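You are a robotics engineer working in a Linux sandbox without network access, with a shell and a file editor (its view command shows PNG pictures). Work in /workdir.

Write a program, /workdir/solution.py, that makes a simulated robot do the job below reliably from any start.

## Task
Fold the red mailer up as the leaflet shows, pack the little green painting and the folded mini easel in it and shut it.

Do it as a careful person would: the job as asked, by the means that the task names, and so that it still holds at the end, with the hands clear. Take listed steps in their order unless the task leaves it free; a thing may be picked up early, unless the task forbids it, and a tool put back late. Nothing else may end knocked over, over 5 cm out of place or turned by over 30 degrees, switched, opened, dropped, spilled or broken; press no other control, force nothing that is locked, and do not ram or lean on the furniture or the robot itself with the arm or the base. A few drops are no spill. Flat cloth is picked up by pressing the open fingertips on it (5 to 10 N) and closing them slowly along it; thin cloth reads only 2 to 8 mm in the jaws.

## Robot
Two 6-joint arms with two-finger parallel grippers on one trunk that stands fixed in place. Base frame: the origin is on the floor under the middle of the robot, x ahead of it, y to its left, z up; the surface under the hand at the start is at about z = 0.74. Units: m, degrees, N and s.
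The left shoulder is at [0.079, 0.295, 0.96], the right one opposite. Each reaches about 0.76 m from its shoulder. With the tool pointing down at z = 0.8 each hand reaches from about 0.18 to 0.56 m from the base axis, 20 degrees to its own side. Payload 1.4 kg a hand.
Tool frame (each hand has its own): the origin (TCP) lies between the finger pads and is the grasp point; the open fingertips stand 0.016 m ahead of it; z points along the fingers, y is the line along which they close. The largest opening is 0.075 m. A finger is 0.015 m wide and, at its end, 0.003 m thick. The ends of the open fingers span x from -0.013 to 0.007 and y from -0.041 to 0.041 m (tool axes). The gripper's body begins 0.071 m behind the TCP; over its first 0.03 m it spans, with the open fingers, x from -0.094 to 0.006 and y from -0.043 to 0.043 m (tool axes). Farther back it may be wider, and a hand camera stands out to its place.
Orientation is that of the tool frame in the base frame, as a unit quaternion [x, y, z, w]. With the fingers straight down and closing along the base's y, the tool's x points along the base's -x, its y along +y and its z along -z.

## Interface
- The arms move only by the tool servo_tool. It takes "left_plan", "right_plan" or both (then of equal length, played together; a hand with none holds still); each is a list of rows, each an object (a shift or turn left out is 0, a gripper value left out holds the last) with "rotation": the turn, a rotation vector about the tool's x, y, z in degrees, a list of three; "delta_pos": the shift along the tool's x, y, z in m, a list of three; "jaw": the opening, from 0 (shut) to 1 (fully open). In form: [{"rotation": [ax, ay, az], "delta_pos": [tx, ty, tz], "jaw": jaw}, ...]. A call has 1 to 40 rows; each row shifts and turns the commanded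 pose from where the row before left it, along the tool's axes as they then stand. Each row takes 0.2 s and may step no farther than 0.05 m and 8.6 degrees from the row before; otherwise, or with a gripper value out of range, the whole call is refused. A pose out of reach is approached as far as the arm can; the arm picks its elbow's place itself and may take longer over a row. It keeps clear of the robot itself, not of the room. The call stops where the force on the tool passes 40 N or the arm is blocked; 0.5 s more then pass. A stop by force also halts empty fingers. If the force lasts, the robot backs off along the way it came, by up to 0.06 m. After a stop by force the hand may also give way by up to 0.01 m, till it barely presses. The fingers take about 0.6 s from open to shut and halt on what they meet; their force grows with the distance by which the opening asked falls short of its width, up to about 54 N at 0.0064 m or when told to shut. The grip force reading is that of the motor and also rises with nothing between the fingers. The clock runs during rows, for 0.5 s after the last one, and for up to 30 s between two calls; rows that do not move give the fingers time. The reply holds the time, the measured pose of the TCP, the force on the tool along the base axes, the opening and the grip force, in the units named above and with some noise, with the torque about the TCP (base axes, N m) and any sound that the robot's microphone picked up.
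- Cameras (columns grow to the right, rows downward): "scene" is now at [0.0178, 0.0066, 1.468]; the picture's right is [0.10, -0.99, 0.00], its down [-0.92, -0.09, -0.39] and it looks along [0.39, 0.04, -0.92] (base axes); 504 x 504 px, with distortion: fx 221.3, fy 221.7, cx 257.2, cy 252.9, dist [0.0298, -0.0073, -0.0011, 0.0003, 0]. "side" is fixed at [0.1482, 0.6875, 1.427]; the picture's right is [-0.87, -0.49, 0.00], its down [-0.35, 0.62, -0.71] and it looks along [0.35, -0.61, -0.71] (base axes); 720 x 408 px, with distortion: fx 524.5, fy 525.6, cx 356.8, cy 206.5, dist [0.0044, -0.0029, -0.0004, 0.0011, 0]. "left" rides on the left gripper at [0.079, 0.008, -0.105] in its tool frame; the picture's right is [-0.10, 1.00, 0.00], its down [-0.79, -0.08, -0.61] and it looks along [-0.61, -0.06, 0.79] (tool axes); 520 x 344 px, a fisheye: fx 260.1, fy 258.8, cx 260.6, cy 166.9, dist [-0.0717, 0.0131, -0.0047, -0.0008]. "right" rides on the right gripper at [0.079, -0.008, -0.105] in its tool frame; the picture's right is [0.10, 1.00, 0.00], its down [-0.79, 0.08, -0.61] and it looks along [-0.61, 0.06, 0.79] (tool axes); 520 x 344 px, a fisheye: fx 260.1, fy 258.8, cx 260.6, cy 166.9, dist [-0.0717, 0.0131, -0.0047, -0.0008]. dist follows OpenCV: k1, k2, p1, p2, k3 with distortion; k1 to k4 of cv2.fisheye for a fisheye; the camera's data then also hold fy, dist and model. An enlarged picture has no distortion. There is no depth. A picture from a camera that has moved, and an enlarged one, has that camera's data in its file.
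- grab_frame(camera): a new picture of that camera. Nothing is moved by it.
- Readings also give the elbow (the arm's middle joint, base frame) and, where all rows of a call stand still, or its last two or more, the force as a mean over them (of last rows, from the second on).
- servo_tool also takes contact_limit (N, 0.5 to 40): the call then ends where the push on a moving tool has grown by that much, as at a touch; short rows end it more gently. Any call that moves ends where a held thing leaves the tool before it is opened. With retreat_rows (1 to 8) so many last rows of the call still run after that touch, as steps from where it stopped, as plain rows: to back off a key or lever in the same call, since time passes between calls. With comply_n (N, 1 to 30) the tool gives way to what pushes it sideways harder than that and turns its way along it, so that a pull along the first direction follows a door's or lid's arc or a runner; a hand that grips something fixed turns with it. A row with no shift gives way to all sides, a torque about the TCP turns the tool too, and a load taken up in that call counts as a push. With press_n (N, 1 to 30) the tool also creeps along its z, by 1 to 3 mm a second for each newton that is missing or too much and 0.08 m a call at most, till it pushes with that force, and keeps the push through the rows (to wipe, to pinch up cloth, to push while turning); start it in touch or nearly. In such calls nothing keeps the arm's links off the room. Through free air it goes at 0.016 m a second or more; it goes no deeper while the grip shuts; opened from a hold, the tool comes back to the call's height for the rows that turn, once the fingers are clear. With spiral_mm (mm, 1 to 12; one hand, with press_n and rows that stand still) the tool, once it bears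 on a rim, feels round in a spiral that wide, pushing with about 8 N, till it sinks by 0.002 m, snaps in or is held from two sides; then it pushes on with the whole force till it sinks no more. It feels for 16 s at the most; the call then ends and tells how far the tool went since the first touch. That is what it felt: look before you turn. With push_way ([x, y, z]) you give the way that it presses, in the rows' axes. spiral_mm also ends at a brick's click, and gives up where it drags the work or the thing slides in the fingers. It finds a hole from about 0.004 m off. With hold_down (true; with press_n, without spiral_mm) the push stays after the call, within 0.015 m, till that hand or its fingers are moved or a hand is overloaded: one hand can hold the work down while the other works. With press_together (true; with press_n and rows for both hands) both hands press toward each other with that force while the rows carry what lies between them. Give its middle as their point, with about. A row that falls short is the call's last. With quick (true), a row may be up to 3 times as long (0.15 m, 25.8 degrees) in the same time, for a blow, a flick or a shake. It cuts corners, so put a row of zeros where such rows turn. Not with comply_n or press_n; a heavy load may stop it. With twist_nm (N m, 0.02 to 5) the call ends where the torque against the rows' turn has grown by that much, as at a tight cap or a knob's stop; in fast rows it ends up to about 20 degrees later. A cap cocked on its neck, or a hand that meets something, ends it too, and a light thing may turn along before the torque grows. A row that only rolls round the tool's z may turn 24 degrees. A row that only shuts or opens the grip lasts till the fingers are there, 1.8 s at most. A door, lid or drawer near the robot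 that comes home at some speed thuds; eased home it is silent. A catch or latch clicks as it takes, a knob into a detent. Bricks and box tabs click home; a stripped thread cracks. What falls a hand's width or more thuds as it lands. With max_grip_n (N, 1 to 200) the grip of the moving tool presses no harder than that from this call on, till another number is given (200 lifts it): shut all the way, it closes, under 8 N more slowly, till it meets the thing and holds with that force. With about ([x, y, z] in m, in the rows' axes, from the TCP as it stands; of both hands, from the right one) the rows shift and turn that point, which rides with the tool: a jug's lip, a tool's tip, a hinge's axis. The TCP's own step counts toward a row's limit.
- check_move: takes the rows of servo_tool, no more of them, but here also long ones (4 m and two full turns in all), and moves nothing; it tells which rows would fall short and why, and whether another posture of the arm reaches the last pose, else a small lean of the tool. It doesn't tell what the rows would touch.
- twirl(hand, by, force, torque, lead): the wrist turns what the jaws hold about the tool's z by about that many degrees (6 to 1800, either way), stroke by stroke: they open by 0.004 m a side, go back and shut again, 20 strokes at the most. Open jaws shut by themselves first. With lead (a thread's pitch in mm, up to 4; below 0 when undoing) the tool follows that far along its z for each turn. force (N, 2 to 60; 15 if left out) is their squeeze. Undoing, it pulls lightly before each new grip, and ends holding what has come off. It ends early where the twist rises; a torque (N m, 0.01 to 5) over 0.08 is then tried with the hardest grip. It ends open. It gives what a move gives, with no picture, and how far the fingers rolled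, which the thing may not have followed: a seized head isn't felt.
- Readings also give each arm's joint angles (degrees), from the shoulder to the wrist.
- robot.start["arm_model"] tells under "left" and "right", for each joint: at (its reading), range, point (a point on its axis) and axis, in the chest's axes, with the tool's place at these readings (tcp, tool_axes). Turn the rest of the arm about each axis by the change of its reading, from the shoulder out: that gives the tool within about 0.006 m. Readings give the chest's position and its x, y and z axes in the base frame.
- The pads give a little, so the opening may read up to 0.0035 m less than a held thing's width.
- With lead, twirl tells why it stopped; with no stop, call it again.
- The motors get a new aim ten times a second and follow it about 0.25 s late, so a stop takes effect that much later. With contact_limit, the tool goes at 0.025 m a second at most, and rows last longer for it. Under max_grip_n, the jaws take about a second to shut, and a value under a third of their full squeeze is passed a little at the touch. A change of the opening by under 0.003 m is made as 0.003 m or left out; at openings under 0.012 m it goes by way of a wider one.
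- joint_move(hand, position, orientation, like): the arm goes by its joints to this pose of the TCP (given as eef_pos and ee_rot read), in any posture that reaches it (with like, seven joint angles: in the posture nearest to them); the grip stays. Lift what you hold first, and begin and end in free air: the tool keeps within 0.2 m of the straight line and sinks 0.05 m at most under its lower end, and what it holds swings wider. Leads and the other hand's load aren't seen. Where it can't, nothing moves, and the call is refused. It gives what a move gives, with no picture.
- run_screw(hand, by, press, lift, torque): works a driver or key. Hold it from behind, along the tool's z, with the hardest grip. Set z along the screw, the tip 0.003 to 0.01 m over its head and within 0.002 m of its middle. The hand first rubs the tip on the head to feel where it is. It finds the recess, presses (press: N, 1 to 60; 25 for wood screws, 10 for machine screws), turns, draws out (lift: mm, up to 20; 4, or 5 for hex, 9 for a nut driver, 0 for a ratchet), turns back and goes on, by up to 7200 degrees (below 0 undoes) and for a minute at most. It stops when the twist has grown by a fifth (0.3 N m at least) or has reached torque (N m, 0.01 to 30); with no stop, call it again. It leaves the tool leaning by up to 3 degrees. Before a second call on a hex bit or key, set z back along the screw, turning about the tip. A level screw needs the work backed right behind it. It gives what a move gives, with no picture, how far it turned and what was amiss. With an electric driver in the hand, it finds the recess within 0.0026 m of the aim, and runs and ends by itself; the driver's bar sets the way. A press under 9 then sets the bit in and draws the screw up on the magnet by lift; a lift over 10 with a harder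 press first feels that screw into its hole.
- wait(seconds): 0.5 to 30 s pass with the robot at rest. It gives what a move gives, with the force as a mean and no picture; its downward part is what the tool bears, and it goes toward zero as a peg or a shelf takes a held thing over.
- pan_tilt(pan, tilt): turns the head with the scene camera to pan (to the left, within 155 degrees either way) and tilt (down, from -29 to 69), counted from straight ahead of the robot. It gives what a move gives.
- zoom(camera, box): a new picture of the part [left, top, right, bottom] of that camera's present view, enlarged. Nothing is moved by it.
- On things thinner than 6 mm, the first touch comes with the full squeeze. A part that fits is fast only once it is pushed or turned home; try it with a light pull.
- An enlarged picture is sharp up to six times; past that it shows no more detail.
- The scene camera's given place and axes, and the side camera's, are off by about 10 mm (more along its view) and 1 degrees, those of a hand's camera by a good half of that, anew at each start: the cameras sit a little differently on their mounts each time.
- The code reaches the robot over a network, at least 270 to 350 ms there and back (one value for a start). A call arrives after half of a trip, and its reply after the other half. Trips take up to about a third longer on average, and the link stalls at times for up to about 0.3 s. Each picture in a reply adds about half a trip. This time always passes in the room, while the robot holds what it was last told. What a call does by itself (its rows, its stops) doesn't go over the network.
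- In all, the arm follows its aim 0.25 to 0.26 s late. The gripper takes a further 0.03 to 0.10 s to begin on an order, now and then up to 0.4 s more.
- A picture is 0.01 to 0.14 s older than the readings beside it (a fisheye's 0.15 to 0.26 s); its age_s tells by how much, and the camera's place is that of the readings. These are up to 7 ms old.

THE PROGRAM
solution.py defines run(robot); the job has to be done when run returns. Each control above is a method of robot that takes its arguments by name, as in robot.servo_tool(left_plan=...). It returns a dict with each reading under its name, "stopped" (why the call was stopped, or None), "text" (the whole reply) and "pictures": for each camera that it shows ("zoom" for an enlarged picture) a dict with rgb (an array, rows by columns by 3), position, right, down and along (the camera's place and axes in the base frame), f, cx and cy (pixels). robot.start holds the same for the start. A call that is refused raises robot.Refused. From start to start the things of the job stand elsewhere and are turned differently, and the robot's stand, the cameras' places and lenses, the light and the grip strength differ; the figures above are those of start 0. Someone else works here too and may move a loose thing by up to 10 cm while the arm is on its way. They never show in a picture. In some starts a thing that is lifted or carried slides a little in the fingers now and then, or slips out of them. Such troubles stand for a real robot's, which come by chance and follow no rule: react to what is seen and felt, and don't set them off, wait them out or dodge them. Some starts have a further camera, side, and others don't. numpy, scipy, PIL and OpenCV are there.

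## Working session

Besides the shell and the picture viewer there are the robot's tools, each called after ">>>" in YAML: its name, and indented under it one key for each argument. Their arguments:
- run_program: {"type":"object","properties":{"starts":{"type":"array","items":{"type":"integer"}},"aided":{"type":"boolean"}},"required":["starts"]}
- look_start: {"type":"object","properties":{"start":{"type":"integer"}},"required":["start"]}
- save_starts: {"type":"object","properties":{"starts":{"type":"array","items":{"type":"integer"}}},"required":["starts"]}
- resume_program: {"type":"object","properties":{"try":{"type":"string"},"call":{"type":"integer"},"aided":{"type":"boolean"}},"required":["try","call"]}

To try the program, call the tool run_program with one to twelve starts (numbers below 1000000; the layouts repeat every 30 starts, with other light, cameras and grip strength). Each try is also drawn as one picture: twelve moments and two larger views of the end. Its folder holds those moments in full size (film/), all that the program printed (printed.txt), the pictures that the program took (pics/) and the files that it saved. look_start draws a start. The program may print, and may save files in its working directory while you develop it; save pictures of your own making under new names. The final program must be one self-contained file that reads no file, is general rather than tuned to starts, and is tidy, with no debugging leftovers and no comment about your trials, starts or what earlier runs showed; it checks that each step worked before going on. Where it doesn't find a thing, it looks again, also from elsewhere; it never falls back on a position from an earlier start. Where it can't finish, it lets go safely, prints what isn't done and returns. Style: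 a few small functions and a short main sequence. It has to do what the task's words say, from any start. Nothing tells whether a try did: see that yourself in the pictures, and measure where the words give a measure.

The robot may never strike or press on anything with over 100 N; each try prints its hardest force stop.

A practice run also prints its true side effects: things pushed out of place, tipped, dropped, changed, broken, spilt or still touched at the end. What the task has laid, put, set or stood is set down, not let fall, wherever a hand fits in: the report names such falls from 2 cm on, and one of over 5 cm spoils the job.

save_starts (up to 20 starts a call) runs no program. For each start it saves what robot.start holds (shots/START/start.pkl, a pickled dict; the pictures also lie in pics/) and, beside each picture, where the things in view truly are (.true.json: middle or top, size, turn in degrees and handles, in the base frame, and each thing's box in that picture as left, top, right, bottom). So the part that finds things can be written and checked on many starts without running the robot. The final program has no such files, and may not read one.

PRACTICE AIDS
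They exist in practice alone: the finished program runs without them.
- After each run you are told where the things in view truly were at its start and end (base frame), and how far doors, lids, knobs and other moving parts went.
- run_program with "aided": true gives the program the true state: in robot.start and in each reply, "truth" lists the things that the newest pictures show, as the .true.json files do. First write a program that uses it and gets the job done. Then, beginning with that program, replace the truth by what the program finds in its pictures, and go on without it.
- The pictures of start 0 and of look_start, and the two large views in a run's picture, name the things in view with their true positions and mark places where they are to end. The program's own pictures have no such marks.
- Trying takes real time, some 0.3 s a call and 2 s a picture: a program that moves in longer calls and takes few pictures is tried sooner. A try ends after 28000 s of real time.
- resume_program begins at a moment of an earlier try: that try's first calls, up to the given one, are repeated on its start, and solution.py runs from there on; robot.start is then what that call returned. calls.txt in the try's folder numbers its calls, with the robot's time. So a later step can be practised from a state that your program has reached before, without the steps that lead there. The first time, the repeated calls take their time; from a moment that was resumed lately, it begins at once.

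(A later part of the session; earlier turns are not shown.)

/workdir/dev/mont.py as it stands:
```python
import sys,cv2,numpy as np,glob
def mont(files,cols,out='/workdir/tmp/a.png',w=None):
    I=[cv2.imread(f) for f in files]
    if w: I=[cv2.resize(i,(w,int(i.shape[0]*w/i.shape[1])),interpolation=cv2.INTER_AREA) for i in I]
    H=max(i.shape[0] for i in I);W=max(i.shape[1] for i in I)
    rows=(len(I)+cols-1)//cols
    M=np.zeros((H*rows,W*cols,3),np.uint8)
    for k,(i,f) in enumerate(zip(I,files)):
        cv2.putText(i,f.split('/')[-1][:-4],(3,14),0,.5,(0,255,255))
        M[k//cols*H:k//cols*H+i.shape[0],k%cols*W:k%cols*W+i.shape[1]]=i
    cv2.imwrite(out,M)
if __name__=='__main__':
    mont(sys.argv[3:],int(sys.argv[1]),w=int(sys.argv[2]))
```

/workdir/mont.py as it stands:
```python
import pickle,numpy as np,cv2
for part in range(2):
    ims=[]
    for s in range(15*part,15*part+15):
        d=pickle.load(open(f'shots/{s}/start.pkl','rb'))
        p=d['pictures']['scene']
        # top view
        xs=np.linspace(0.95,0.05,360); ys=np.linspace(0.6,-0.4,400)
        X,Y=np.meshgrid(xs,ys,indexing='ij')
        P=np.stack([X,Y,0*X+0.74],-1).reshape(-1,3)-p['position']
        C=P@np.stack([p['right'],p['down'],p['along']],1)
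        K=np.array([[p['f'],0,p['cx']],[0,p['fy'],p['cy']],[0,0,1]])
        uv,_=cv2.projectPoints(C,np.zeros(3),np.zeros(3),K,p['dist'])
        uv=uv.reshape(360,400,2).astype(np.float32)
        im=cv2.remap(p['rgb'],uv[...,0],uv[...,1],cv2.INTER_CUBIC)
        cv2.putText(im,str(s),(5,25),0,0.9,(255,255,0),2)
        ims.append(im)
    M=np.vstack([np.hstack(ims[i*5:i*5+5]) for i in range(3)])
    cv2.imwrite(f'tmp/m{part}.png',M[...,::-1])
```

>>> run_program:
  starts: [44,40,38,51,33,42]
  aided: true

```text
start 44: the program ran to its end; ended at 847 s after 361 calls; force stops 0; side effects: none; picture: runs/092_start44/film.png
truly, at the start (base frame, m): red mailer middle [0.397, 0.016, 0.741], turned -98.0 degrees; little green painting middle [0.405, -0.271, 0.748], turned 179.0 degrees; red mailer inside top [0.401, 0.016, 0.743], turned -98.0 degrees; folded mini easel middle [0.51, -0.235, 0.749], turned -61.0 degrees; red mailer front wall middle [0.312, 0.029, 0.741], turned to 0.0 degrees (shut 90.0, open 0.0); red mailer left front ear middle [0.329, 0.137, 0.741], turned to -0.0 degrees (shut 90.0, open 0.0); red mailer right front ear middle [0.297, -0.08, 0.741], turned to -0.0 degrees (shut 90.0, open 0.0); red mailer left outer wall middle [0.414, 0.133, 0.741], turned to -0.0 degrees (shut 90.0, open 0.0); red mailer right outer wall middle [0.38, -0.1, 0.741], turned to -0.0 degrees (shut 90.0, open 0.0); red mailer left wall top middle [0.419, 0.166, 0.741], turned to 0.0 degrees (shut 90.0, open 0.0); red mailer right wall top middle [0.375, -0.133, 0.741], turned to 0.0 degrees (shut 90.0, open 0.0); red mailer back wall middle [0.482, 0.004, 0.741], turned to -0.0 degrees (shut 90.0, open 0.0); red mailer left inner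 wall middle [0.423, 0.198, 0.741], turned to 0.0 degrees (shut 90.0, open 0.0); red mailer right inner wall middle [0.37, -0.165, 0.741], turned to 0.0 degrees (shut 90.0, open 0.0); red mailer left back ear middle [0.496, 0.113, 0.741], turned to 0.0 degrees (shut 90.0, open 0.0); red mailer right back ear middle [0.465, -0.104, 0.741], turned to 0.0 degrees (shut 90.0, open 0.0)
truly, at the end (base frame, m): red mailer middle [0.413, 0.017, 0.741], turned -90.0 degrees; little green painting middle [0.413, -0.469, 0.748], turned 63.0 degrees; red mailer inside top [0.417, 0.017, 0.743], turned -90.0 degrees; folded mini easel middle [0.411, -0.387, 0.749], turned -104.0 degrees; thumb nut middle [0.431, 0.315, 0.757], turned -90.0 degrees; red mailer left inner wall middle [0.412, 0.199, 0.75], turned to 9.0 degrees (shut 90.0, open 0.0); catch beaker middle [0.335, 0.315, 0.775], turned -90.0 degrees; thumb nut middle [0.483, 0.315, 0.757], turned -90.0 degrees; red mailer left wall top middle [0.412, 0.168, 0.743], turned to 4.1 degrees (shut 90.0, open 0.0); spacer tube middle [0.529, 0.315, 0.787], turned -90.0 degrees; peg board middle [0.505, 0.315, 0.753], turned -90.0 degrees; red mailer left outer wall middle [0.412, 0.135, 0.742], turned to 0.7 degrees (shut 90.0, open 0.0); red mailer left lid wing middle [0.473, 0.116, 0.856], turned to -0.5 degrees (shut 90.0, open 0.0); red mailer left front ear middle [0.379, 0.101, 0.771], turned to 90.8 degrees (shut 90.0, open 0.0); red mailer left back ear middle [0.445, 0.101, 0.771], turned to 91.2 degrees (shut 90.0, open 0.0); spacer tube middle [0.579, 0.315, 0.787], turned -90.0 degrees
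truly, parts that move: red mailer front wall turns from 90 (shut) to 0 (open) degrees: 0 at the start, 0 to 87.9 on the way, 86.2 at the end; red mailer left front ear turns from 90 (shut) to 0 (open) degrees: -0 at the start, -0 to 172 on the way, 90.8 at the end; red mailer right front ear turns from 90 (shut) to 0 (open) degrees: -0 at the start, -0 to 172 on the way, 89.5 at the end; red mailer left outer wall turns from 90 (shut) to 0 (open) degrees: -0 at the start, -0 to 2 on the way, 0.7 at the end; red mailer right outer wall turns from 90 (shut) to 0 (open) degrees: -0 at the start, -0 to 90.4 on the way, 89.5 at the end; red mailer left wall top turns from 90 (shut) to 0 (open) degrees: 0 at the start, 0 to 18.4 on the way, 4.1 at the end; red mailer right wall top turns from 90 (shut) to 0 (open) degrees: 0 at the start, -0.1 to 97 on the way, 82.8 at the end; red mailer back wall turns from 90 (shut) to 0 (open) degrees: -0 at the start, -0 to 87.7 on the way, 87.7 at the end
painting gap 51.7 short 0.0 f 1.5 down 51.7 [-3.7  2.6 11.4] [-4.2  1.6 -2.5]
easel gap 47.5 short 23.0 f 3.5 down 47.1 [-5.   2.4 13.1] [-6.5  0.7 -2.3]
r8:23 l8:18 #8 crease_ear 4 4 y-0  rfe=91  | g 0 0 f 15 32
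#9 crease_ear -3 3 y-0  lfe=90  | g 0 0 f 31 14
#10 crease_ear 3 5 y-0  rbe=90  | g 0 0 f 18 29
#11 crease_ear -4 6 y0  lbe=90  | g 0 0 f 28 18
#12 curl_side 1 -0 y0  ri=13  | g 0 0 f 11 29
#13 curl_side -0 0 y0  li=14  | g 0 0 f 27 10
#14 crease_wall 1 -1 y-1  back=35  | g 0 0 f 11 28
#15 crease_wall 1 2 y1  front=36  | g 0 0 f 7 28
#16 fold_first_side 0 2 y0  front=86 ri=8  | g 3 0 f 13 27
off -51.58 off -42.8 off -44.69 off -43.47 off -49.56 Trying again: the fingers do not bear on both ears.
#17 attempt -1 -0 y-1  front=51 lbe=70  lfe:93/72 | g 73 75 f 12 22
l8:25 #20 fold_first_side 0 0 y0  front=87  lfe:91/72 | g 3 0 f 14 28
off -38.82 off 3.72 #21 fold_first_side 0 2 y-0  back=86 li=5  lbe:71/90 | g 12 73 f 14 23
   raised front=86 back=86 rfe=91 rbe=91 ro=81 rt=7 ri=17 lfe=91 lbe=95 | R[-4 0 0] f[2 -1 0] g50.2 L[2 -3 -6] f[-1 -1 18] g73.0
   rolled ro=90 rt=68 ri=112 lt=4 | R[-2 5 1] f[-5 4 0] g8.4 L[2 -4 -7] f[0 -2 20] g73.0
   >> heard: click, click
   stroke back=87 rt=81 ri=100 | R[-1 3 -2] f[-1 -1 15] g9.5 L[2 -4 -7] f[-2 0 19] g73.0
#22 fold_second_side -2 1 y1  lfe=82 lbe=86 li=11  | g 9 73 f 26 21
   >> stopped in row 2 (left hand): the arm was blocked (hand on something outside); the commanded pose is now the measured one
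Trying again: stopped in row 2 (left hand): the arm was blocked (hand on something outside); the commanded pose is now the measured one.
Not done: folding the mailer, packing the painting and the easel, shutting the lid, because the left hand cannot reach [406. 299. 897.].
The hands could not be taken away, because the left hand cannot reach [406. 299. 887.].

start 40: the program ran to its end; ended at 1198 s after 534 calls; force stops 2, the hardest at 40 N; side effects: none; picture: runs/092_start40/film.png
truly, at the start (base frame, m): red mailer middle [0.473, 0.159, 0.741], turned -95.0 degrees; little green painting middle [0.449, -0.148, 0.748], turned 38.0 degrees; red mailer inside top [0.477, 0.159, 0.743], turned -95.0 degrees; folded mini easel middle [0.646, -0.089, 0.749], turned -153.0 degrees; catch beaker middle [0.485, 0.465, 0.775], turned -90.0 degrees; drain hopper middle [0.485, 0.69, 0.765], turned -90.0 degrees; red mailer left inner wall middle [0.487, 0.342, 0.741], turned to 0.0 degrees (shut 90.0, open 0.0); thumb nut middle [0.581, 0.465, 0.757], turned -90.0 degrees; red mailer left front ear middle [0.397, 0.275, 0.741], turned to -0.0 degrees (shut 90.0, open 0.0); red mailer left wall top middle [0.485, 0.31, 0.741], turned to 0.0 degrees (shut 90.0, open 0.0); red mailer left outer wall middle [0.482, 0.277, 0.741], turned to -0.0 degrees (shut 90.0, open 0.0); thumb nut middle [0.633, 0.465, 0.757], turned -90.0 degrees; peg board middle [0.655, 0.465, 0.753], turned -90.0 degrees; spacer tube middle [0.679, 0.465, 0.787], turned -90.0 degrees; red mailer left back ear middle [0.566, 0.262, 0.741], turned to 0.0 degrees (shut 90.0, open 0.0); red mailer front wall middle [0.387, 0.166, 0.741], turned to -0.0 degrees (shut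 90.0, open 0.0)
truly, at the end (base frame, m): red mailer middle [0.453, -0.097, 0.741], turned -77.0 degrees; little green painting middle [0.453, -0.129, 0.751], turned 95.0 degrees; red mailer inside top [0.457, -0.096, 0.743], turned -77.0 degrees; folded mini easel middle [0.429, 0.032, 0.749], turned -88.0 degrees; catch beaker middle [0.485, 0.465, 0.775], turned -90.0 degrees; red mailer right front ear middle [0.441, -0.187, 0.77], turned to 89.5 degrees (shut 90.0, open 0.0); red mailer right wall top middle [0.472, -0.18, 0.8], turned to 92.2 degrees (shut 90.0, open 0.0); red mailer right outer wall middle [0.473, -0.183, 0.771], turned to 89.5 degrees (shut 90.0, open 0.0); red mailer right lid wing middle [0.532, -0.18, 0.856], turned to 0.1 degrees (shut 90.0, open 0.0); red mailer right inner wall middle [0.471, -0.176, 0.771], turned to 87.1 degrees (shut 90.0, open 0.0); thumb nut middle [0.581, 0.465, 0.757], turned -90.0 degrees; red mailer front wall middle [0.398, -0.11, 0.771], turned to 89.4 degrees (shut 90.0, open 0.0); red mailer right back ear middle [0.503, -0.173, 0.77], turned to 89.5 degrees (shut 90.0, open 0.0); drain hopper middle [0.485, 0.69, 0.765], turned -90.0 degrees; red mailer tuck flap middle [0.511, -0.084, 0.936], turned to -0.0 degrees (shut 90.0, open 0.0); thumb nut middle [0.633, 0.465, 0.757], turned -90.0 degrees
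truly, parts that move: red mailer left inner wall turns from 90 (shut) to 0 (open) degrees: 0 at the start, 0 to 108.9 on the way, 95.1 at the end; red mailer left front ear turns from 90 (shut) to 0 (open) degrees: -0 at the start, -0 to 172 on the way, 89.5 at the end; red mailer left wall top turns from 90 (shut) to 0 (open) degrees: 0 at the start, -0.2 to 99 on the way, 84.1 at the end; red mailer left outer wall turns from 90 (shut) to 0 (open) degrees: -0 at the start, -0 to 90.4 on the way, 89.5 at the end; red mailer left back ear turns from 90 (shut) to 0 (open) degrees: 0 at the start, 0 to 172 on the way, 89.5 at the end; red mailer front wall turns from 90 (shut) to 0 (open) degrees: -0 at the start, -0.9 to 89.4 on the way, 89.4 at the end; red mailer right inner wall turns from 90 (shut) to 0 (open) degrees: 0 at the start, 0 to 111.2 on the way, 87.1 at the end; red mailer right wall top turns from 90 (shut) to 0 (open) degrees: 0 at the start, 0 to 98.8 on the way, 92.2 at the end
assed its limit at 40 N (the readings are from after the stop); the commanded pose is now the measured onet: 680.8
#23 crease_wall 2 5 y3    | g 0 0 f 4 27
Trying again: the mailer's front panel is not folded.
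#24 attempt 0 0 y-0    | g 74 74 f 1 2
#25 crease_wall 1 2 y1  front=35  rbe:104/91 | g 0 0 f 7 29
   >> stopped in row 9 (right hand): the held thing left the tool; the commanded pose is now the measured onet: 768.7
#26 fold_first_side 1 2 y1  front=86  rbe:104/91 | g 2 0 f 13 29
off -46.67 off -6.73 #27 fold_first_side -1 1 y0  back=76 rbe=98 lbe=97  lbe:97/80 back:76/73 | g 12 73 f 12 22
Trying again: the mailer's back panel is not folded.
#28 attempt 1 -10 y3  front=51 back=41 lid=4 flap=19 rw=41 lfe=10 lbe=80 lw=16 lt=6  lfe:10/74 | g 75 73 f 2 2
#29 fold_first_side 1 -1 y0  front=88 rw=27  lfe:7/74 | g 2 0 f 10 28
off -31.55 off -3.41 #30 fold_first_side -0 0 y0  back=81 flap=6 rw=7 lfe=-0  lfe:-0/89 back:81/86 | g 13 72 f 10 22
   raised front=87 back=87 rfe=91 rbe=91 ro=81 rt=7 ri=16 lfe=88 lbe=96 | R[-3 -3 -1] f[1 2 -1] g49.7 L[2 -1 -6] f[-1 -1 18] g72.4
   rolled front=86 back=88 ro=90 rt=69 ri=111 | R[-2 3 3] f[-4 5 1] g8.3 L[2 -2 -6] f[-1 0 19] g72.4
   >> heard: click, click
   stroke rt=81 ri=100 | R[-2 1 -3] f[-1 1 10] g9.4 L[2 -2 -6] f[0 0 18] g72.0
#31 fold_second_side -1 0 y-0  flap=0 lbe=87 lw=3  back:86/89 lfe:-0/75 | g 9 72 f 25 21
   raised back=89 rt=94 ri=87 lbe=91 lo=78 lt=8 li=16 | R[3 -1 -1] f[2 -1 14] g8.6 L[-5 -2 1] f[3 -2 -1] g50.0
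   rolled lo=90 lt=71 li=109 | R[3 -1 -1] f[2 -1 13] g8.6 L[-7 4 3] f[-5 3 5] g8.6
   >> heard: click, click
   stroke front=88 lt=82 li=99 | R[2 -1 -1] f[2 0 13] g8.6 L[-5 1 -2] f[-3 1 10] g9.7
#32 fold_second_side 5 1 y0    | g 19 3 f 15 25
painting gap 51.1 short -0.0 f 6.4 #33 pack 0 0 y-0    back:86/89 | g 51 3 f 12 1
down 51.1 [-8.  -3.7 18.8] [ 1.6 -2.6  4.9]
easel gap 0.0 short 23.0 f 0.9 Trying again: the easel is not in the hand.
#34 attempt 4 2 y2  lid=-2  | g 75 75 f 21 2
easel gap 47.5 short 23.0 f 3.6 #35 pack 0 -0 y-0    | g 48 75 f 4 1
down 47.5 [-7.4 -0.6 29.8] [-3.5 -5.9 11.4]
Trying again: the easel does not lie in the mailer.
#36 attempt -12 4 y4  front=64 rfe=83 lfe=82  front:64/89 | g 75 75 f 31 1
easel gap 42.1 short 23.0 f 13.4 #37 pack -3 8 y-4 *   front:63/89 | g 42 75 f 29 2
down 42.1 [-3.7 -1.3  9.8] [-3.5 -4.1  1.3]
#38 shut_lid 110 -4 y4 *   rt:105/92 front:64/89 | g 50 75 f 11 1
Not done: shutting the lid, because the right hand cannot reach [ 580. -218.  867.].

start 38: the program ran to its end; ended at 1223 s after 526 calls; force stops 0; side effects: none; picture: runs/092_start38/film.png
truly, at the start (base frame, m): red mailer middle [0.522, 0.159, 0.741], turned 149.0 degrees; little green painting middle [0.355, -0.166, 0.748], turned -46.0 degrees; red mailer inside top [0.52, 0.155, 0.743], turned 149.0 degrees; folded mini easel middle [0.646, -0.095, 0.749], turned 149.0 degrees; drain hopper middle [0.335, 0.64, 0.765], turned -90.0 degrees; catch beaker middle [0.335, 0.415, 0.775], turned -90.0 degrees; red mailer tuck flap middle [0.393, -0.057, 0.741], turned to -0.0 degrees (shut 90.0, open 0.0); thumb nut middle [0.431, 0.415, 0.757], turned -90.0 degrees; red mailer lid middle [0.435, 0.012, 0.741], turned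 to -0.0 degrees (shut 90.0, open 0.0); red mailer right lid wing middle [0.35, 0.062, 0.741], turned to 0.0 degrees (shut 90.0, open 0.0); thumb nut middle [0.483, 0.415, 0.757], turned -90.0 degrees; spacer tube middle [0.529, 0.415, 0.787], turned -90.0 degrees; red mailer left lid wing middle [0.519, -0.039, 0.741], turned to 0.0 degrees (shut 90.0, open 0.0); peg board middle [0.505, 0.415, 0.753], turned -90.0 degrees; spacer tube middle [0.579, 0.415, 0.787], turned -90.0 degrees; red mailer back wall middle [0.478, 0.085, 0.741], turned to -0.0 degrees (shut 90.0, open 0.0)
truly, at the end (base frame, m): red mailer middle [0.398, 0.004, 0.741], turned -79.0 degrees; little green painting middle [0.414, -0.031, 0.751], turned -84.0 degrees; red mailer inside top [0.402, 0.005, 0.743], turned -79.0 degrees; folded mini easel middle [0.395, 0.032, 0.752], turned 105.0 degrees; red mailer right wall top middle [0.414, -0.079, 0.801], turned to 89.3 degrees (shut 90.0, open 0.0); red mailer right lid wing middle [0.41, -0.067, 0.818], turned to 103.1 degrees (shut 90.0, open 0.0); red mailer right outer wall middle [0.415, -0.083, 0.771], turned to 89.5 degrees (shut 90.0, open 0.0); red mailer right inner wall middle [0.413, -0.076, 0.772], turned to 90.1 degrees (shut 90.0, open 0.0); red mailer right back ear middle [0.444, -0.073, 0.769], turned to 89.5 degrees (shut 90.0, open 0.0); red mailer right front ear middle [0.383, -0.085, 0.77], turned to 89.5 degrees (shut 90.0, open 0.0); red mailer left lid wing middle [0.383, 0.075, 0.818], turned to 103.2 degrees (shut 90.0, open 0.0); red mailer left wall top middle [0.382, 0.088, 0.801], turned to 84.4 degrees (shut 90.0, open 0.0); red mailer left back ear middle [0.412, 0.094, 0.769], turned to 89.5 degrees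 (shut 90.0, open 0.0); red mailer left outer wall middle [0.381, 0.091, 0.771], turned to 89.6 degrees (shut 90.0, open 0.0); red mailer left inner wall middle [0.382, 0.084, 0.772], turned to 94.9 degrees (shut 90.0, open 0.0); red mailer lid middle [0.41, 0.007, 0.834], turned to 51.0 degrees (shut 90.0, open 0.0)
truly, parts that move: red mailer tuck flap turns from 90 (shut) to 0 (open) degrees: -0 at the start, -0 to 99.2 on the way, 40.2 at the end; red mailer lid turns from 90 (shut) to 0 (open) degrees: -0 at the start, -8.8 to 86.9 on the way, 51 at the end; red mailer right lid wing turns from 90 (shut) to 0 (open) degrees: 0 at the start, -0.1 to 172 on the way, 103.1 at the end; red mailer left lid wing turns from 90 (shut) to 0 (open) degrees: 0 at the start, 0 to 172 on the way, 103.2 at the end; red mailer back wall turns from 90 (shut) to 0 (open) degrees: -0 at the start, -0.1 to 91.3 on the way, 91.2 at the end; red mailer right inner wall turns from 90 (shut) to 0 (open) degrees: 0 at the start, 0 to 111.2 on the way, 90.1 at the end; red mailer right wall top turns from 90 (shut) to 0 (open) degrees: 0 at the start, -0.3 to 94.9 on the way, 89.3 at the end; red mailer right front ear turns from 90 (shut) to 0 (open) degrees: -0 at the start, -0 to 172 on the way, 89.5 at the end
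77 l14:113 r14:94 l14:30 r14:14 #16 crease_ear 4 4 y-0  rfe=90  | g 0 0 f 20 33
#17 crease_ear -5 4 y-0  lfe=91  | g 0 0 f 32 15
#18 crease_ear 2 8 y0  rbe=90  | g 0 0 f 17 26
#19 crease_ear -3 3 y-0  lbe=91  | g 0 0 f 29 16
#20 curl_side 1 -0 y0  ri=14  | g 0 0 f 10 29
#21 curl_side -0 0 y0  li=14  | g 0 0 f 28 11
#22 crease_wall 1 0 y-0  back=34  | g 0 0 f 10 28
#23 crease_wall 2 2 y2  front=34 rfe=83  | g 0 0 f 7 29
#24 fold_first_side -0 1 y-0  front=87  | g 3 0 f 18 27
off -42.41 off -14.77 #25 fold_first_side 0 1 y0  back=72 lbe=83  | g 13 72 f 17 24
Trying again: the mailer's back panel is not folded.
#26 attempt -0 -1 y-0  front=53 back=38 rbe=96 lfe=80 lbe=76  | g 75 75 f 2 2
#27 fold_first_side 0 -0 y-0  front=88  | g 2 0 f 15 27
off -35.11 off -7.13 #28 fold_first_side -0 2 y-0  back=84 rbe=91 lbe=82 li=4  | g 12 73 f 14 24
   raised front=85 back=86 rfe=91 rbe=91 ro=81 rt=7 ri=18 lfe=91 lbe=97 | R[-5 0 2] f[3 -3 -1] g49.5 L[-1 -6 -6] f[0 -1 20] g72.6
   rolled ro=90 rt=69 ri=111 | R[-2 4 3] f[-1 0 0] g8.4 L[-1 -7 -6] f[-2 -1 20] g72.6
   >> heard: click, click
   stroke back=87 rt=81 ri=99 | R[-1 3 -3] f[-1 0 9] g9.4 L[-1 -6 -6] f[-2 -2 20] g72.2
#29 fold_second_side -1 1 y0  lfe=77  | g 9 73 f 25 23
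   raised front=86 rt=91 ri=90 lbe=91 lo=80 lt=8 li=17 | R[1 0 0] f[1 -1 12] g8.6 L[-4 -4 -2] f[0 2 1] g49.8
   rolled lo=90 lt=70 li=110 | R[1 0 0] f[1 0 12] g8.6 L[-3 3 1] f[-3 -1 0] g8.5
   >> heard: click, click
   stroke front=88 back=88 lt=82 li=99 | R[1 0 0] f[1 -3 13] g8.6 L[-3 1 -4] f[-1 1 8] g9.5
#30 fold_second_side 4 2 y-0  lfe=97  | g 20 3 f 14 25
painting gap 51.7 short -0.0 f 3.2 #31 pack 0 -0 y0    | g 52 3 f 18 2
down 51.7 [-4.1 -3.  10.3] [-1.7 -0.2 -0.3]
easel gap 47.6 short -23.0 f 0.8 #32 pack 3 -2 y2    lfe:102/90 | g 48 3 f 14 1
down 47.6 [-3.5 -3.2  8.4] [0.7 0.8 1. ]
#33 shut_lid -2 -1 y-1    lfe:103/90 | g 56 3 f 10 1
#34 shut_lid -4 2 y-1    ERR -0 3 y0 t3 rw:101/172 lt:97/84 | g 5 30 f 19 8
   wings back=87 lid=5 rw=103 lw=172 li=95 | R[-1 6 1] f[-1 0 -3] g74.9 L[-3 -1 4] f[3 0 13] g4.9
#35 shut_lid 2 1 y1  flap=49  lw:103/172 lt:96/84 | g 0 5 f 14 16
   ready front=90 back=89 lw=104 | R[2 -1 -6] f[0 -1 16] g36.0 L[-2 2 -1] f[0 0 -2] g74.8
#36 check_shut -3 -18 y14  flap=83 rfe=98 rw=90 lfe=92 lw=90  lw:90/103 lt:97/84 rw:90/103 flap:83/40 | g 36 62 f 19 29
lid 55.35
Not done: shutting the lid, because the lid does not stay shut.
The hands could not be taken away, because the right hand cannot reach [ 452. -239.  904.].

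start 51: the program ran to its end; ended at 143 s after 70 calls; force stops 0; side effects: none; picture: runs/092_start51/film.png
truly, at the start (base frame, m): red mailer middle [0.445, 0.24, 0.741], turned -67.0 degrees; little green painting middle [0.68, -0.009, 0.748], turned -74.0 degrees; red mailer inside top [0.449, 0.242, 0.743], turned -67.0 degrees; folded mini easel middle [0.381, -0.058, 0.749], turned 41.0 degrees; red mailer left front ear middle [0.324, 0.307, 0.741], turned to -0.0 degrees (shut 90.0, open 0.0); red mailer front wall middle [0.366, 0.206, 0.741], turned to 0.0 degrees (shut 90.0, open 0.0); red mailer left outer wall middle [0.398, 0.348, 0.741], turned to -0.0 degrees (shut 90.0, open 0.0); red mailer left wall top middle [0.385, 0.378, 0.741], turned to 0.0 degrees (shut 90.0, open 0.0); red mailer left inner wall middle [0.372, 0.408, 0.741], turned to 0.0 degrees (shut 90.0, open 0.0); red mailer left back ear middle [0.479, 0.374, 0.741], turned to 0.0 degrees (shut 90.0, open 0.0); red mailer back wall middle [0.524, 0.274, 0.741], turned to -0.0 degrees (shut 90.0, open 0.0); red mailer right front ear middle [0.411, 0.106, 0.741], turned to -0.0 degrees (shut 90.0, open 0.0); catch beaker middle [0.385, 0.515, 0.775], turned -90.0 degrees; red mailer right outer wall middle [0.492, 0.132, 0.741], turned to -0.0 degrees (shut 90.0, open 0.0); poured clock face middle [0.665, -0.535, 0.788], turned -90.0 degrees; red mailer right wall top middle [0.505, 0.102, 0.741], turned to 0.0 degrees (shut 90.0, open 0.0)
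truly, at the end (base frame, m): red mailer middle [0.445, 0.24, 0.741], turned -67.0 degrees; little green painting middle [0.68, -0.009, 0.748], turned -74.0 degrees; red mailer inside top [0.449, 0.242, 0.743], turned -67.0 degrees; folded mini easel middle [0.381, -0.058, 0.749], turned 41.0 degrees; catch beaker middle [0.385, 0.515, 0.775], turned -90.0 degrees; red mailer left inner wall middle [0.372, 0.408, 0.741], turned to 0.0 degrees (shut 90.0, open 0.0); red mailer left front ear middle [0.324, 0.307, 0.741], turned to -0.0 degrees (shut 90.0, open 0.0); red mailer left wall top middle [0.385, 0.378, 0.741], turned to 0.0 degrees (shut 90.0, open 0.0); red mailer left outer wall middle [0.398, 0.348, 0.741], turned to -0.0 degrees (shut 90.0, open 0.0); thumb nut middle [0.481, 0.515, 0.757], turned -90.0 degrees; red mailer left back ear middle [0.479, 0.374, 0.741], turned to 0.0 degrees (shut 90.0, open 0.0); red mailer front wall middle [0.366, 0.206, 0.741], turned to 0.0 degrees (shut 90.0, open 0.0); thumb nut middle [0.533, 0.515, 0.757], turned -90.0 degrees; spacer tube middle [0.579, 0.515, 0.787], turned -90.0 degrees; peg board middle [0.555, 0.515, 0.753], turned -90.0 degrees; red mailer left lid wing middle [0.563, 0.399, 0.741], turned to 0.0 degrees (shut 90.0, open 0.0)
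truly, parts that move: red mailer left front ear turns from 90 (shut) to 0 (open) degrees: -0 at the start, -0 to -0 on the way, -0 at the end; red mailer front wall turns from 90 (shut) to 0 (open) degrees: 0 at the start, 0 to 0 on the way, 0 at the end; red mailer left outer wall turns from 90 (shut) to 0 (open) degrees: -0 at the start, -0 to -0 on the way, -0 at the end; red mailer left wall top turns from 90 (shut) to 0 (open) degrees: 0 at the start, 0 to 0 on the way, 0 at the end; red mailer left inner wall turns from 90 (shut) to 0 (open) degrees: 0 at the start, 0 to 0 on the way, 0 at the end; red mailer left back ear turns from 90 (shut) to 0 (open) degrees: 0 at the start, 0 to 0 on the way, 0 at the end; red mailer back wall turns from 90 (shut) to 0 (open) degrees: -0 at the start, -0 to -0 on the way, -0 at the end; red mailer right front ear turns from 90 (shut) to 0 (open) degrees: -0 at the start, -0 to -0 on the way, -0 at the end
Trying again: the painting lies out of reach.
#3 attempt 0 -0 y-0    | g 75 75 f 5 4
Trying again: the painting lies out of reach.
#4 attempt 0 0 y-0    | g 75 75 f 1 1
Trying again: the painting lies out of reach.
#5 attempt -0 -0 y0    | g 75 75 f 2 1
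Trying again: the painting lies out of reach.
#6 attempt -0 0 y-0    | g 75 75 f 1 1
Not done: folding the mailer, packing the painting and the easel, shutting the lid, because the painting lies out of reach.

start 33: the program ran to its end; ended at 1175 s after 509 calls; force stops 1, the hardest at 40 N; side effects: drainer nut tipped; drainer nut was pushed out of place; drainer nut was pushed out of place; picture: runs/092_start33/film.png
truly, at the start (base frame, m): red mailer middle [0.398, 0.115, 0.741], turned -72.0 degrees; little green painting middle [0.334, -0.217, 0.748], turned 57.0 degrees; red mailer inside top [0.402, 0.116, 0.743], turned -72.0 degrees; folded mini easel middle [0.616, -0.11, 0.749], turned -168.0 degrees; red mailer front wall middle [0.316, 0.088, 0.741], turned to 0.0 degrees (shut 90.0, open 0.0); red mailer left front ear middle [0.283, 0.193, 0.741], turned to -0.0 degrees (shut 90.0, open 0.0); red mailer right front ear middle [0.351, -0.016, 0.741], turned to -0.0 degrees (shut 90.0, open 0.0); red mailer left outer wall middle [0.361, 0.227, 0.741], turned to -0.0 degrees (shut 90.0, open 0.0); red mailer right inner wall middle [0.454, -0.059, 0.741], turned to 0.0 degrees (shut 90.0, open 0.0); red mailer left wall top middle [0.351, 0.258, 0.741], turned to 0.0 degrees (shut 90.0, open 0.0); red mailer right outer wall middle [0.434, 0.003, 0.741], turned to -0.0 degrees (shut 90.0, open 0.0); red mailer right wall top middle [0.444, -0.029, 0.741], turned to 0.0 degrees (shut 90.0, open 0.0); red mailer back wall middle [0.48, 0.141, 0.741], turned to -0.0 degrees (shut 90.0, open 0.0); red mailer left inner wall middle [0.341, 0.289, 0.741], turned to 0.0 degrees (shut 90.0, open 0.0); red mailer left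 back ear middle [0.444, 0.245, 0.741], turned to 0.0 degrees (shut 90.0, open 0.0); red mailer right back ear middle [0.512, 0.036, 0.741], turned to 0.0 degrees (shut 90.0, open 0.0)
truly, at the end (base frame, m): red mailer middle [0.383, -0.006, 0.741], turned -69.0 degrees; little green painting middle [0.403, -0.038, 0.751], turned 108.0 degrees; red mailer inside top [0.386, -0.004, 0.743], turned -69.0 degrees; folded mini easel middle [0.377, 0.022, 0.752], turned 113.0 degrees; catch beaker middle [0.335, 0.389, 0.775], turned -73.0 degrees; drain hopper middle [0.335, 0.59, 0.765], turned -90.0 degrees; thumb nut middle [0.431, 0.312, 0.754], turned -179.0 degrees; spacer tube middle [0.529, 0.365, 0.787], turned -79.0 degrees; thumb nut middle [0.483, 0.309, 0.747], turned -92.0 degrees; peg board middle [0.505, 0.365, 0.753], turned -90.0 degrees; spacer tube middle [0.579, 0.365, 0.787], turned -90.0 degrees; red mailer left wall top middle [0.353, 0.074, 0.801], turned to 81.6 degrees (shut 90.0, open 0.0); red mailer left lid wing middle [0.355, 0.061, 0.816], turned to 103.1 degrees (shut 90.0, open 0.0); red mailer right front ear middle [0.384, -0.096, 0.769], turned to 89.5 degrees (shut 90.0, open 0.0); red mailer left outer wall middle [0.352, 0.077, 0.771], turned to 89.6 degrees (shut 90.0, open 0.0); red mailer left back ear middle [0.382, 0.085, 0.769], turned to 89.5 degrees (shut 90.0, open 0.0)
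truly, parts that move: red mailer front wall turns from 90 (shut) to 0 (open) degrees: 0 at the start, 0 to 90.9 on the way, 90.8 at the end; red mailer left front ear turns from 90 (shut) to 0 (open) degrees: -0 at the start, -0 to 172 on the way, 89.5 at the end; red mailer right front ear turns from 90 (shut) to 0 (open) degrees: -0 at the start, -0 to 172 on the way, 89.5 at the end; red mailer left outer wall turns from 90 (shut) to 0 (open) degrees: -0 at the start, -0.1 to 90.4 on the way, 89.6 at the end; red mailer right inner wall turns from 90 (shut) to 0 (open) degrees: 0 at the start, 0 to 112.4 on the way, 97.7 at the end; red mailer left wall top turns from 90 (shut) to 0 (open) degrees: 0 at the start, -0.1 to 98.4 on the way, 81.6 at the end; red mailer right outer wall turns from 90 (shut) to 0 (open) degrees: -0 at the start, -0.1 to 90.4 on the way, 89.6 at the end; red mailer right wall top turns from 90 (shut) to 0 (open) degrees: 0 at the start, -0.1 to 84.3 on the way, 81.5 at the end
 | g 0 0 f 12 30
#15 curl_side -0 0 y0  li=12  | g 0 0 f 29 13
#16 crease_wall 1 -2 y-1  back=35  | g 0 0 f 11 29
#17 crease_wall 1 2 y1  front=36  | g 0 0 f 8 26
   >> stopped in row 9 (right hand): the held thing left the tool; the commanded pose is now the measured onet: 675.4
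#18 fold_first_side 1 2 y0  front=86  | g 3 0 f 15 29
off -45.85 off -2.65 #19 fold_first_side 0 0 y0  back=73  | g 13 72 f 15 22
Trying again: the mailer's back panel is not folded.
#20 attempt -0 -1 y-0  front=51 back=38 lfe=78 lbe=73  | g 75 75 f 3 2
#21 fold_first_side 1 0 y0  front=87  | g 3 0 f 13 27
off -33.04 off -5.33 #22 fold_first_side -0 1 y-0  back=83 li=2  lbe:73/92 lfe:75/90 | g 13 73 f 13 22
   raised front=86 back=82 rfe=91 ro=79 rt=9 ri=17 lfe=90 lbe=99 | R[-4 -2 0] f[0 -1 -1] g50.0 L[2 1 -6] f[-1 0 18] g72.9
   rolled front=84 back=83 rbe=90 ro=90 rt=68 ri=112 | R[-4 3 2] f[-5 3 -1] g8.5 L[2 0 -6] f[0 -2 19] g72.9
   stroke rt=77 ri=103 | R[-3 1 -1] f[-2 -1 16] g9.6 L[2 0 -6] f[0 -1 19] g72.9
   >> heard: click, click
   stroke front=83 back=85 rt=81 ri=100 lfe=73 lbe=91 | R[-3 0 -4] f[-2 1 8] g9.6 L[4 -1 -6] f[-1 3 16] g72.2
#23 fold_second_side -3 1 y1  back=88 lbe=79  | g 9 72 f 25 20
   raised front=86 back=87 lfe=91 lo=77 lt=8 li=17 | R[4 -2 -2] f[0 -1 10] g8.5 L[-6 -2 1] f[1 1 -1] g49.6
   rolled lo=90 lt=71 li=109 | R[3 -2 -1] f[1 -2 10] g8.5 L[-8 3 4] f[-5 1 3] g8.9
   >> heard: click, click
   stroke front=88 back=88 lt=82 li=99 | R[3 -1 -2] f[0 -3 12] g8.5 L[-6 1 -4] f[-2 0 8] g9.6
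#24 fold_second_side 6 2 y0    | g 20 4 f 13 25
painting gap 51.8 short -0.0 f 1.6 #25 pack 0 -0 y0    | g 52 4 f 4 2
down 51.8 [-3.4 -3.1  9.4] [-2.5 -2.3 -0.3]
easel gap 47.4 short -23.0 f 1.8 #26 pack 4 -3 y2    | g 47 4 f 10 2
down 47.4 [-3.9 -2.8 10.1] [-0.5 -0.   2.1]
#27 shut_lid -2 -0 y-0    | g 55 4 f 11 3
#28 shut_lid -3 3 y-1    ERR 1 4 y-0 t3 rw:102/172 | g 4 30 f 16 10
   wings back=87 lid=4 rw=103 lw=172 | R[-2 1 0] f[0 0 -1] g75.1 L[-2 1 4] f[4 0 13] g4.8
#29 shut_lid 3 1 y0  flap=48 lw=97  lw:97/172 rt:94/82 | g 0 4 f 13 16
   ready front=90 back=89 lw=104 | R[1 -2 -5] f[1 0 17] g34.8 L[0 2 1] f[0 2 -1] g75.1
   >> stopped in row 2 (left hand): the force on the tool passed its limit at 40 N (the readings are from after the stop); the commanded pose is now the measured onet: 1151.7
#30 check_shut -5 -33 y19 * flap=83 rw=90 lw=90  lt:95/82 lw:90/103 rw:90/103 | g 35 62 f 19 30
Not done: shutting the lid, because the right hand cannot reach [ 462. -188.  850.].

start 42: the program ran to its end; ended at 967 s after 430 calls; force stops 0; side effects: none; picture: runs/092_start42/film.png
truly, at the start (base frame, m): red mailer middle [0.404, 0.097, 0.741], turned -74.0 degrees; little green painting middle [0.337, -0.159, 0.748], turned 163.0 degrees; red mailer inside top [0.408, 0.098, 0.743], turned -74.0 degrees; folded mini easel middle [0.527, -0.196, 0.749], turned -141.0 degrees; red mailer left front ear middle [0.292, 0.179, 0.741], turned to -0.0 degrees (shut 90.0, open 0.0); red mailer front wall middle [0.322, 0.073, 0.741], turned to 0.0 degrees (shut 90.0, open 0.0); red mailer left outer wall middle [0.371, 0.21, 0.741], turned to -0.0 degrees (shut 90.0, open 0.0); red mailer left wall top middle [0.362, 0.242, 0.741], turned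 to 0.0 degrees (shut 90.0, open 0.0); red mailer left inner wall middle [0.353, 0.273, 0.741], turned to 0.0 degrees (shut 90.0, open 0.0); red mailer left back ear middle [0.455, 0.226, 0.741], turned to 0.0 degrees (shut 90.0, open 0.0); red mailer back wall middle [0.487, 0.121, 0.741], turned to -0.0 degrees (shut 90.0, open 0.0); red mailer right front ear middle [0.353, -0.032, 0.741], turned to -0.0 degrees (shut 90.0, open 0.0); red mailer right outer wall middle [0.437, -0.016, 0.741], turned to -0.0 degrees (shut 90.0, open 0.0); catch beaker middle [0.335, 0.415, 0.775], turned -90.0 degrees; red mailer right wall top middle [0.446, -0.048, 0.741], turned to 0.0 degrees (shut 90.0, open 0.0); red mailer left lid wing middle [0.541, 0.24, 0.741], turned to 0.0 degrees (shut 90.0, open 0.0)
truly, at the end (base frame, m): red mailer middle [0.364, 0.018, 0.741], turned -85.0 degrees; little green painting middle [0.416, -0.471, 0.748], turned 64.0 degrees; red mailer inside top [0.368, 0.018, 0.743], turned -85.0 degrees; folded mini easel middle [0.411, -0.386, 0.749], turned -102.0 degrees; catch beaker middle [0.335, 0.415, 0.775], turned -90.0 degrees; thumb nut middle [0.431, 0.415, 0.757], turned -90.0 degrees; drain hopper middle [0.335, 0.64, 0.765], turned -90.0 degrees; thumb nut middle [0.483, 0.415, 0.757], turned -90.0 degrees; spacer tube middle [0.529, 0.415, 0.787], turned -90.0 degrees; red mailer left inner wall middle [0.347, 0.2, 0.748], turned to 10.4 degrees (shut 90.0, open 0.0); peg board middle [0.505, 0.415, 0.753], turned -90.0 degrees; red mailer left wall top middle [0.35, 0.168, 0.742], turned to 2.2 degrees (shut 90.0, open 0.0); spacer tube middle [0.579, 0.415, 0.787], turned -90.0 degrees; red mailer left front ear middle [0.285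, 0.12, 0.768], turned to 16.1 degrees (shut 90.0, open 0.0); red mailer right wall top middle [0.375, -0.107, 0.791], turned to 30.9 degrees (shut 90.0, open 0.0); red mailer left outer wall middle [0.353, 0.136, 0.742], turned to 0.0 degrees (shut 90.0, open 0.0)
truly, parts that move: red mailer left front ear turns from 90 (shut) to 0 (open) degrees: -0 at the start, -12.5 to 172 on the way, 16.1 at the end; red mailer front wall turns from 90 (shut) to 0 (open) degrees: 0 at the start, 0 to 87.9 on the way, 50.3 at the end; red mailer left outer wall turns from 90 (shut) to 0 (open) degrees: -0 at the start, -0.1 to 4.1 on the way, 0 at the end; red mailer left wall top turns from 90 (shut) to 0 (open) degrees: 0 at the start, -0.1 to 16.5 on the way, 2.2 at the end; red mailer left inner wall turns from 90 (shut) to 0 (open) degrees: 0 at the start, -0.1 to 30.7 on the way, 10.4 at the end; red mailer left back ear turns from 90 (shut) to 0 (open) degrees: 0 at the start, 0 to 172 on the way, 50.7 at the end; red mailer back wall turns from 90 (shut) to 0 (open) degrees: -0 at the start, -0 to 91.3 on the way, 46.5 at the end; red mailer right front ear turns from 90 (shut) to 0 (open) degrees: -0 at the start, -0 to 172 on the way, 78.6 at the end
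painting gap 51.7 short 0.0 f 4.6 down 51.7 [-5.9  4.2 16.1] [-3.8  1.1 -0.8]
easel gap 47.5 short 23.0 f 3.2 down 47.5 [-2.5  0.9 11.7] [-6.7  1.3 -1.6]
l8:107 r8:48 l8:19 #9 crease_ear 4 4 y0  rfe=90  | g 0 0 f 18 33
#10 crease_ear -4 4 y-0  lfe=91  | g 0 0 f 33 15
#11 crease_ear 3 5 y-0  rbe=90  | g 0 0 f 14 28
#12 crease_ear -2 5 y-0  lbe=90  | g 0 0 f 27 15
#13 curl_side 1 0 y0  ri=13  | g 0 0 f 11 28
#14 curl_side -0 0 y-0  li=14  | g 0 0 f 28 11
#15 crease_wall 1 -1 y-1  back=35  | g 0 0 f 11 28
#16 crease_wall 1 1 y1  front=38 rfe=83  | g 0 0 f 8 29
#17 fold_first_side 1 2 y0  front=85 ri=9  | g 2 0 f 12 27
off -45.74 off -44.98 off -59.78 off -56.83 off -58.74 Trying again: the fingers do not bear on both ears.
#18 attempt -22 11 y7  front=42 flap=-11 rbe=58 rw=32 rt=7 ri=19 lbe=70 lw=14  lfe:99/67 | g 72 75 f 11 22
r8:47 #21 fold_first_side 1 0 y0 * front=87  rbe:58/91 lfe:105/68 | g 2 0 f 15 28
off -42.99 off -2.56 #22 fold_first_side -1 -1 y0 * back=80 rw=29  lbe:71/91 lfe:103/85 lw:18/0 rbe:55/90 | g 12 72 f 14 21
Trying again: the mailer's back panel is not folded.
#23 attempt 3 -11 y5  front=51 back=40 flap=-5 rbe=90 rw=20 rt=1 lbe=84 lw=12  lfe:103/73 | g 75 72 f 2 3
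#24 fold_first_side 0 -0 y-0  front=87  lfe:103/73 | g 2 0 f 15 29
off -39.56 off 3.21 #25 fold_first_side 0 1 y-0  back=90 lw=-4 li=5  lbe:84/101 lfe:102/86 | g 12 72 f 14 21
   raised front=81 back=91 rfe=91 ro=79 rt=8 ri=19 lfe=86 lbe=106 | R[-5 -3 -2] f[0 1 -1] g49.8 L[2 -4 -7] f[-1 0 18] g72.0
   rolled rbe=90 ro=90 rt=60 ri=120 lfe=83 | R[-4 2 -2] f[-6 3 -6] g8.5 L[2 -5 -7] f[-3 0 15] g72.0
   stroke lbe=103 | R[-4 -1 -5] f[-1 -1 11] g9.2 L[2 -5 -7] f[-4 1 14] g72.0
   stroke lfe=66 lbe=88 | R[-4 -2 -6] f[-3 1 8] g9.5 L[4 -5 -7] f[-3 2 14] g71.7
   stroke lfe=62 | R[-4 -2 -5] f[-2 -1 13] g9.2 L[3 -6 -7] f[1 -5 21] g72.0
   stroke lfe=48 lbe=46 | R[-2 -2 -7] f[-1 0 12] g9.2 L[7 -2 -10] f[-5 6 12] g71.7
   stroke back=81 lfe=33 lbe=34 | R[-2 -2 -6] f[-1 2 14] g9.0 L[10 -12 -16] f[-1 4 15] g71.7
Not done: folding the mailer, packing the painting and the easel, shutting the lid, because the tabs of the right side wall do not click home.
```

```bash
cd /workdir; for s in 38 33 44 40 42; do ./sv 092_start$s; done; ls runs/092_start38/pics/*.png | tail -8; python3 dev/mont.py 4 390 $(ls runs/092_start38/pics/*.png | tail -8)
```

```text
/workdir/runs/092_start38
put_aside:47 put_aside:60 fold_tray:192 crease_wall:279 crease_wall:293 fold_first_side:307 fold_first_side:339 fold_second_side:398 pack_goods:437 shut_lid:466 tuck:498 
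/workdir/runs/092_start33
put_aside:47 put_aside:66 put_aside:79 fold_tray:160 crease_wall:247 crease_wall:261 fold_first_side:275 fold_first_side:311 fold_second_side:378 pack_goods:417 shut_lid:448 tuck:479 
/workdir/runs/092_start44
put_aside:47 put_aside:60 fold_tray:127 crease_wall:214 crease_wall:228 fold_first_side:242 fold_first_side:273 fold_second_side:340 
/workdir/runs/092_start40
put_aside:47 put_aside:60 fold_tray:129 crease_wall:239 crease_wall:253 crease_wall:274 crease_wall:306 fold_first_side:324 fold_first_side:359 fold_second_side:418 pack_goods:457 shut_lid:520 
/workdir/runs/092_start42
put_aside:47 put_aside:60 fold_tray:136 crease_wall:223 crease_wall:237 fold_first_side:251 fold_first_side:283 fold_first_side:336 
runs/092_start38/pics/516_zoom.png
runs/092_start38/pics/526_zoom.png
runs/092_start38/pics/535_zoom.png
runs/092_start38/pics/541_zoom.png
runs/092_start38/pics/547_zoom.png
runs/092_start38/pics/554_zoom.png
runs/092_start38/pics/579_zoom.png
runs/092_start38/pics/582_right.png
```

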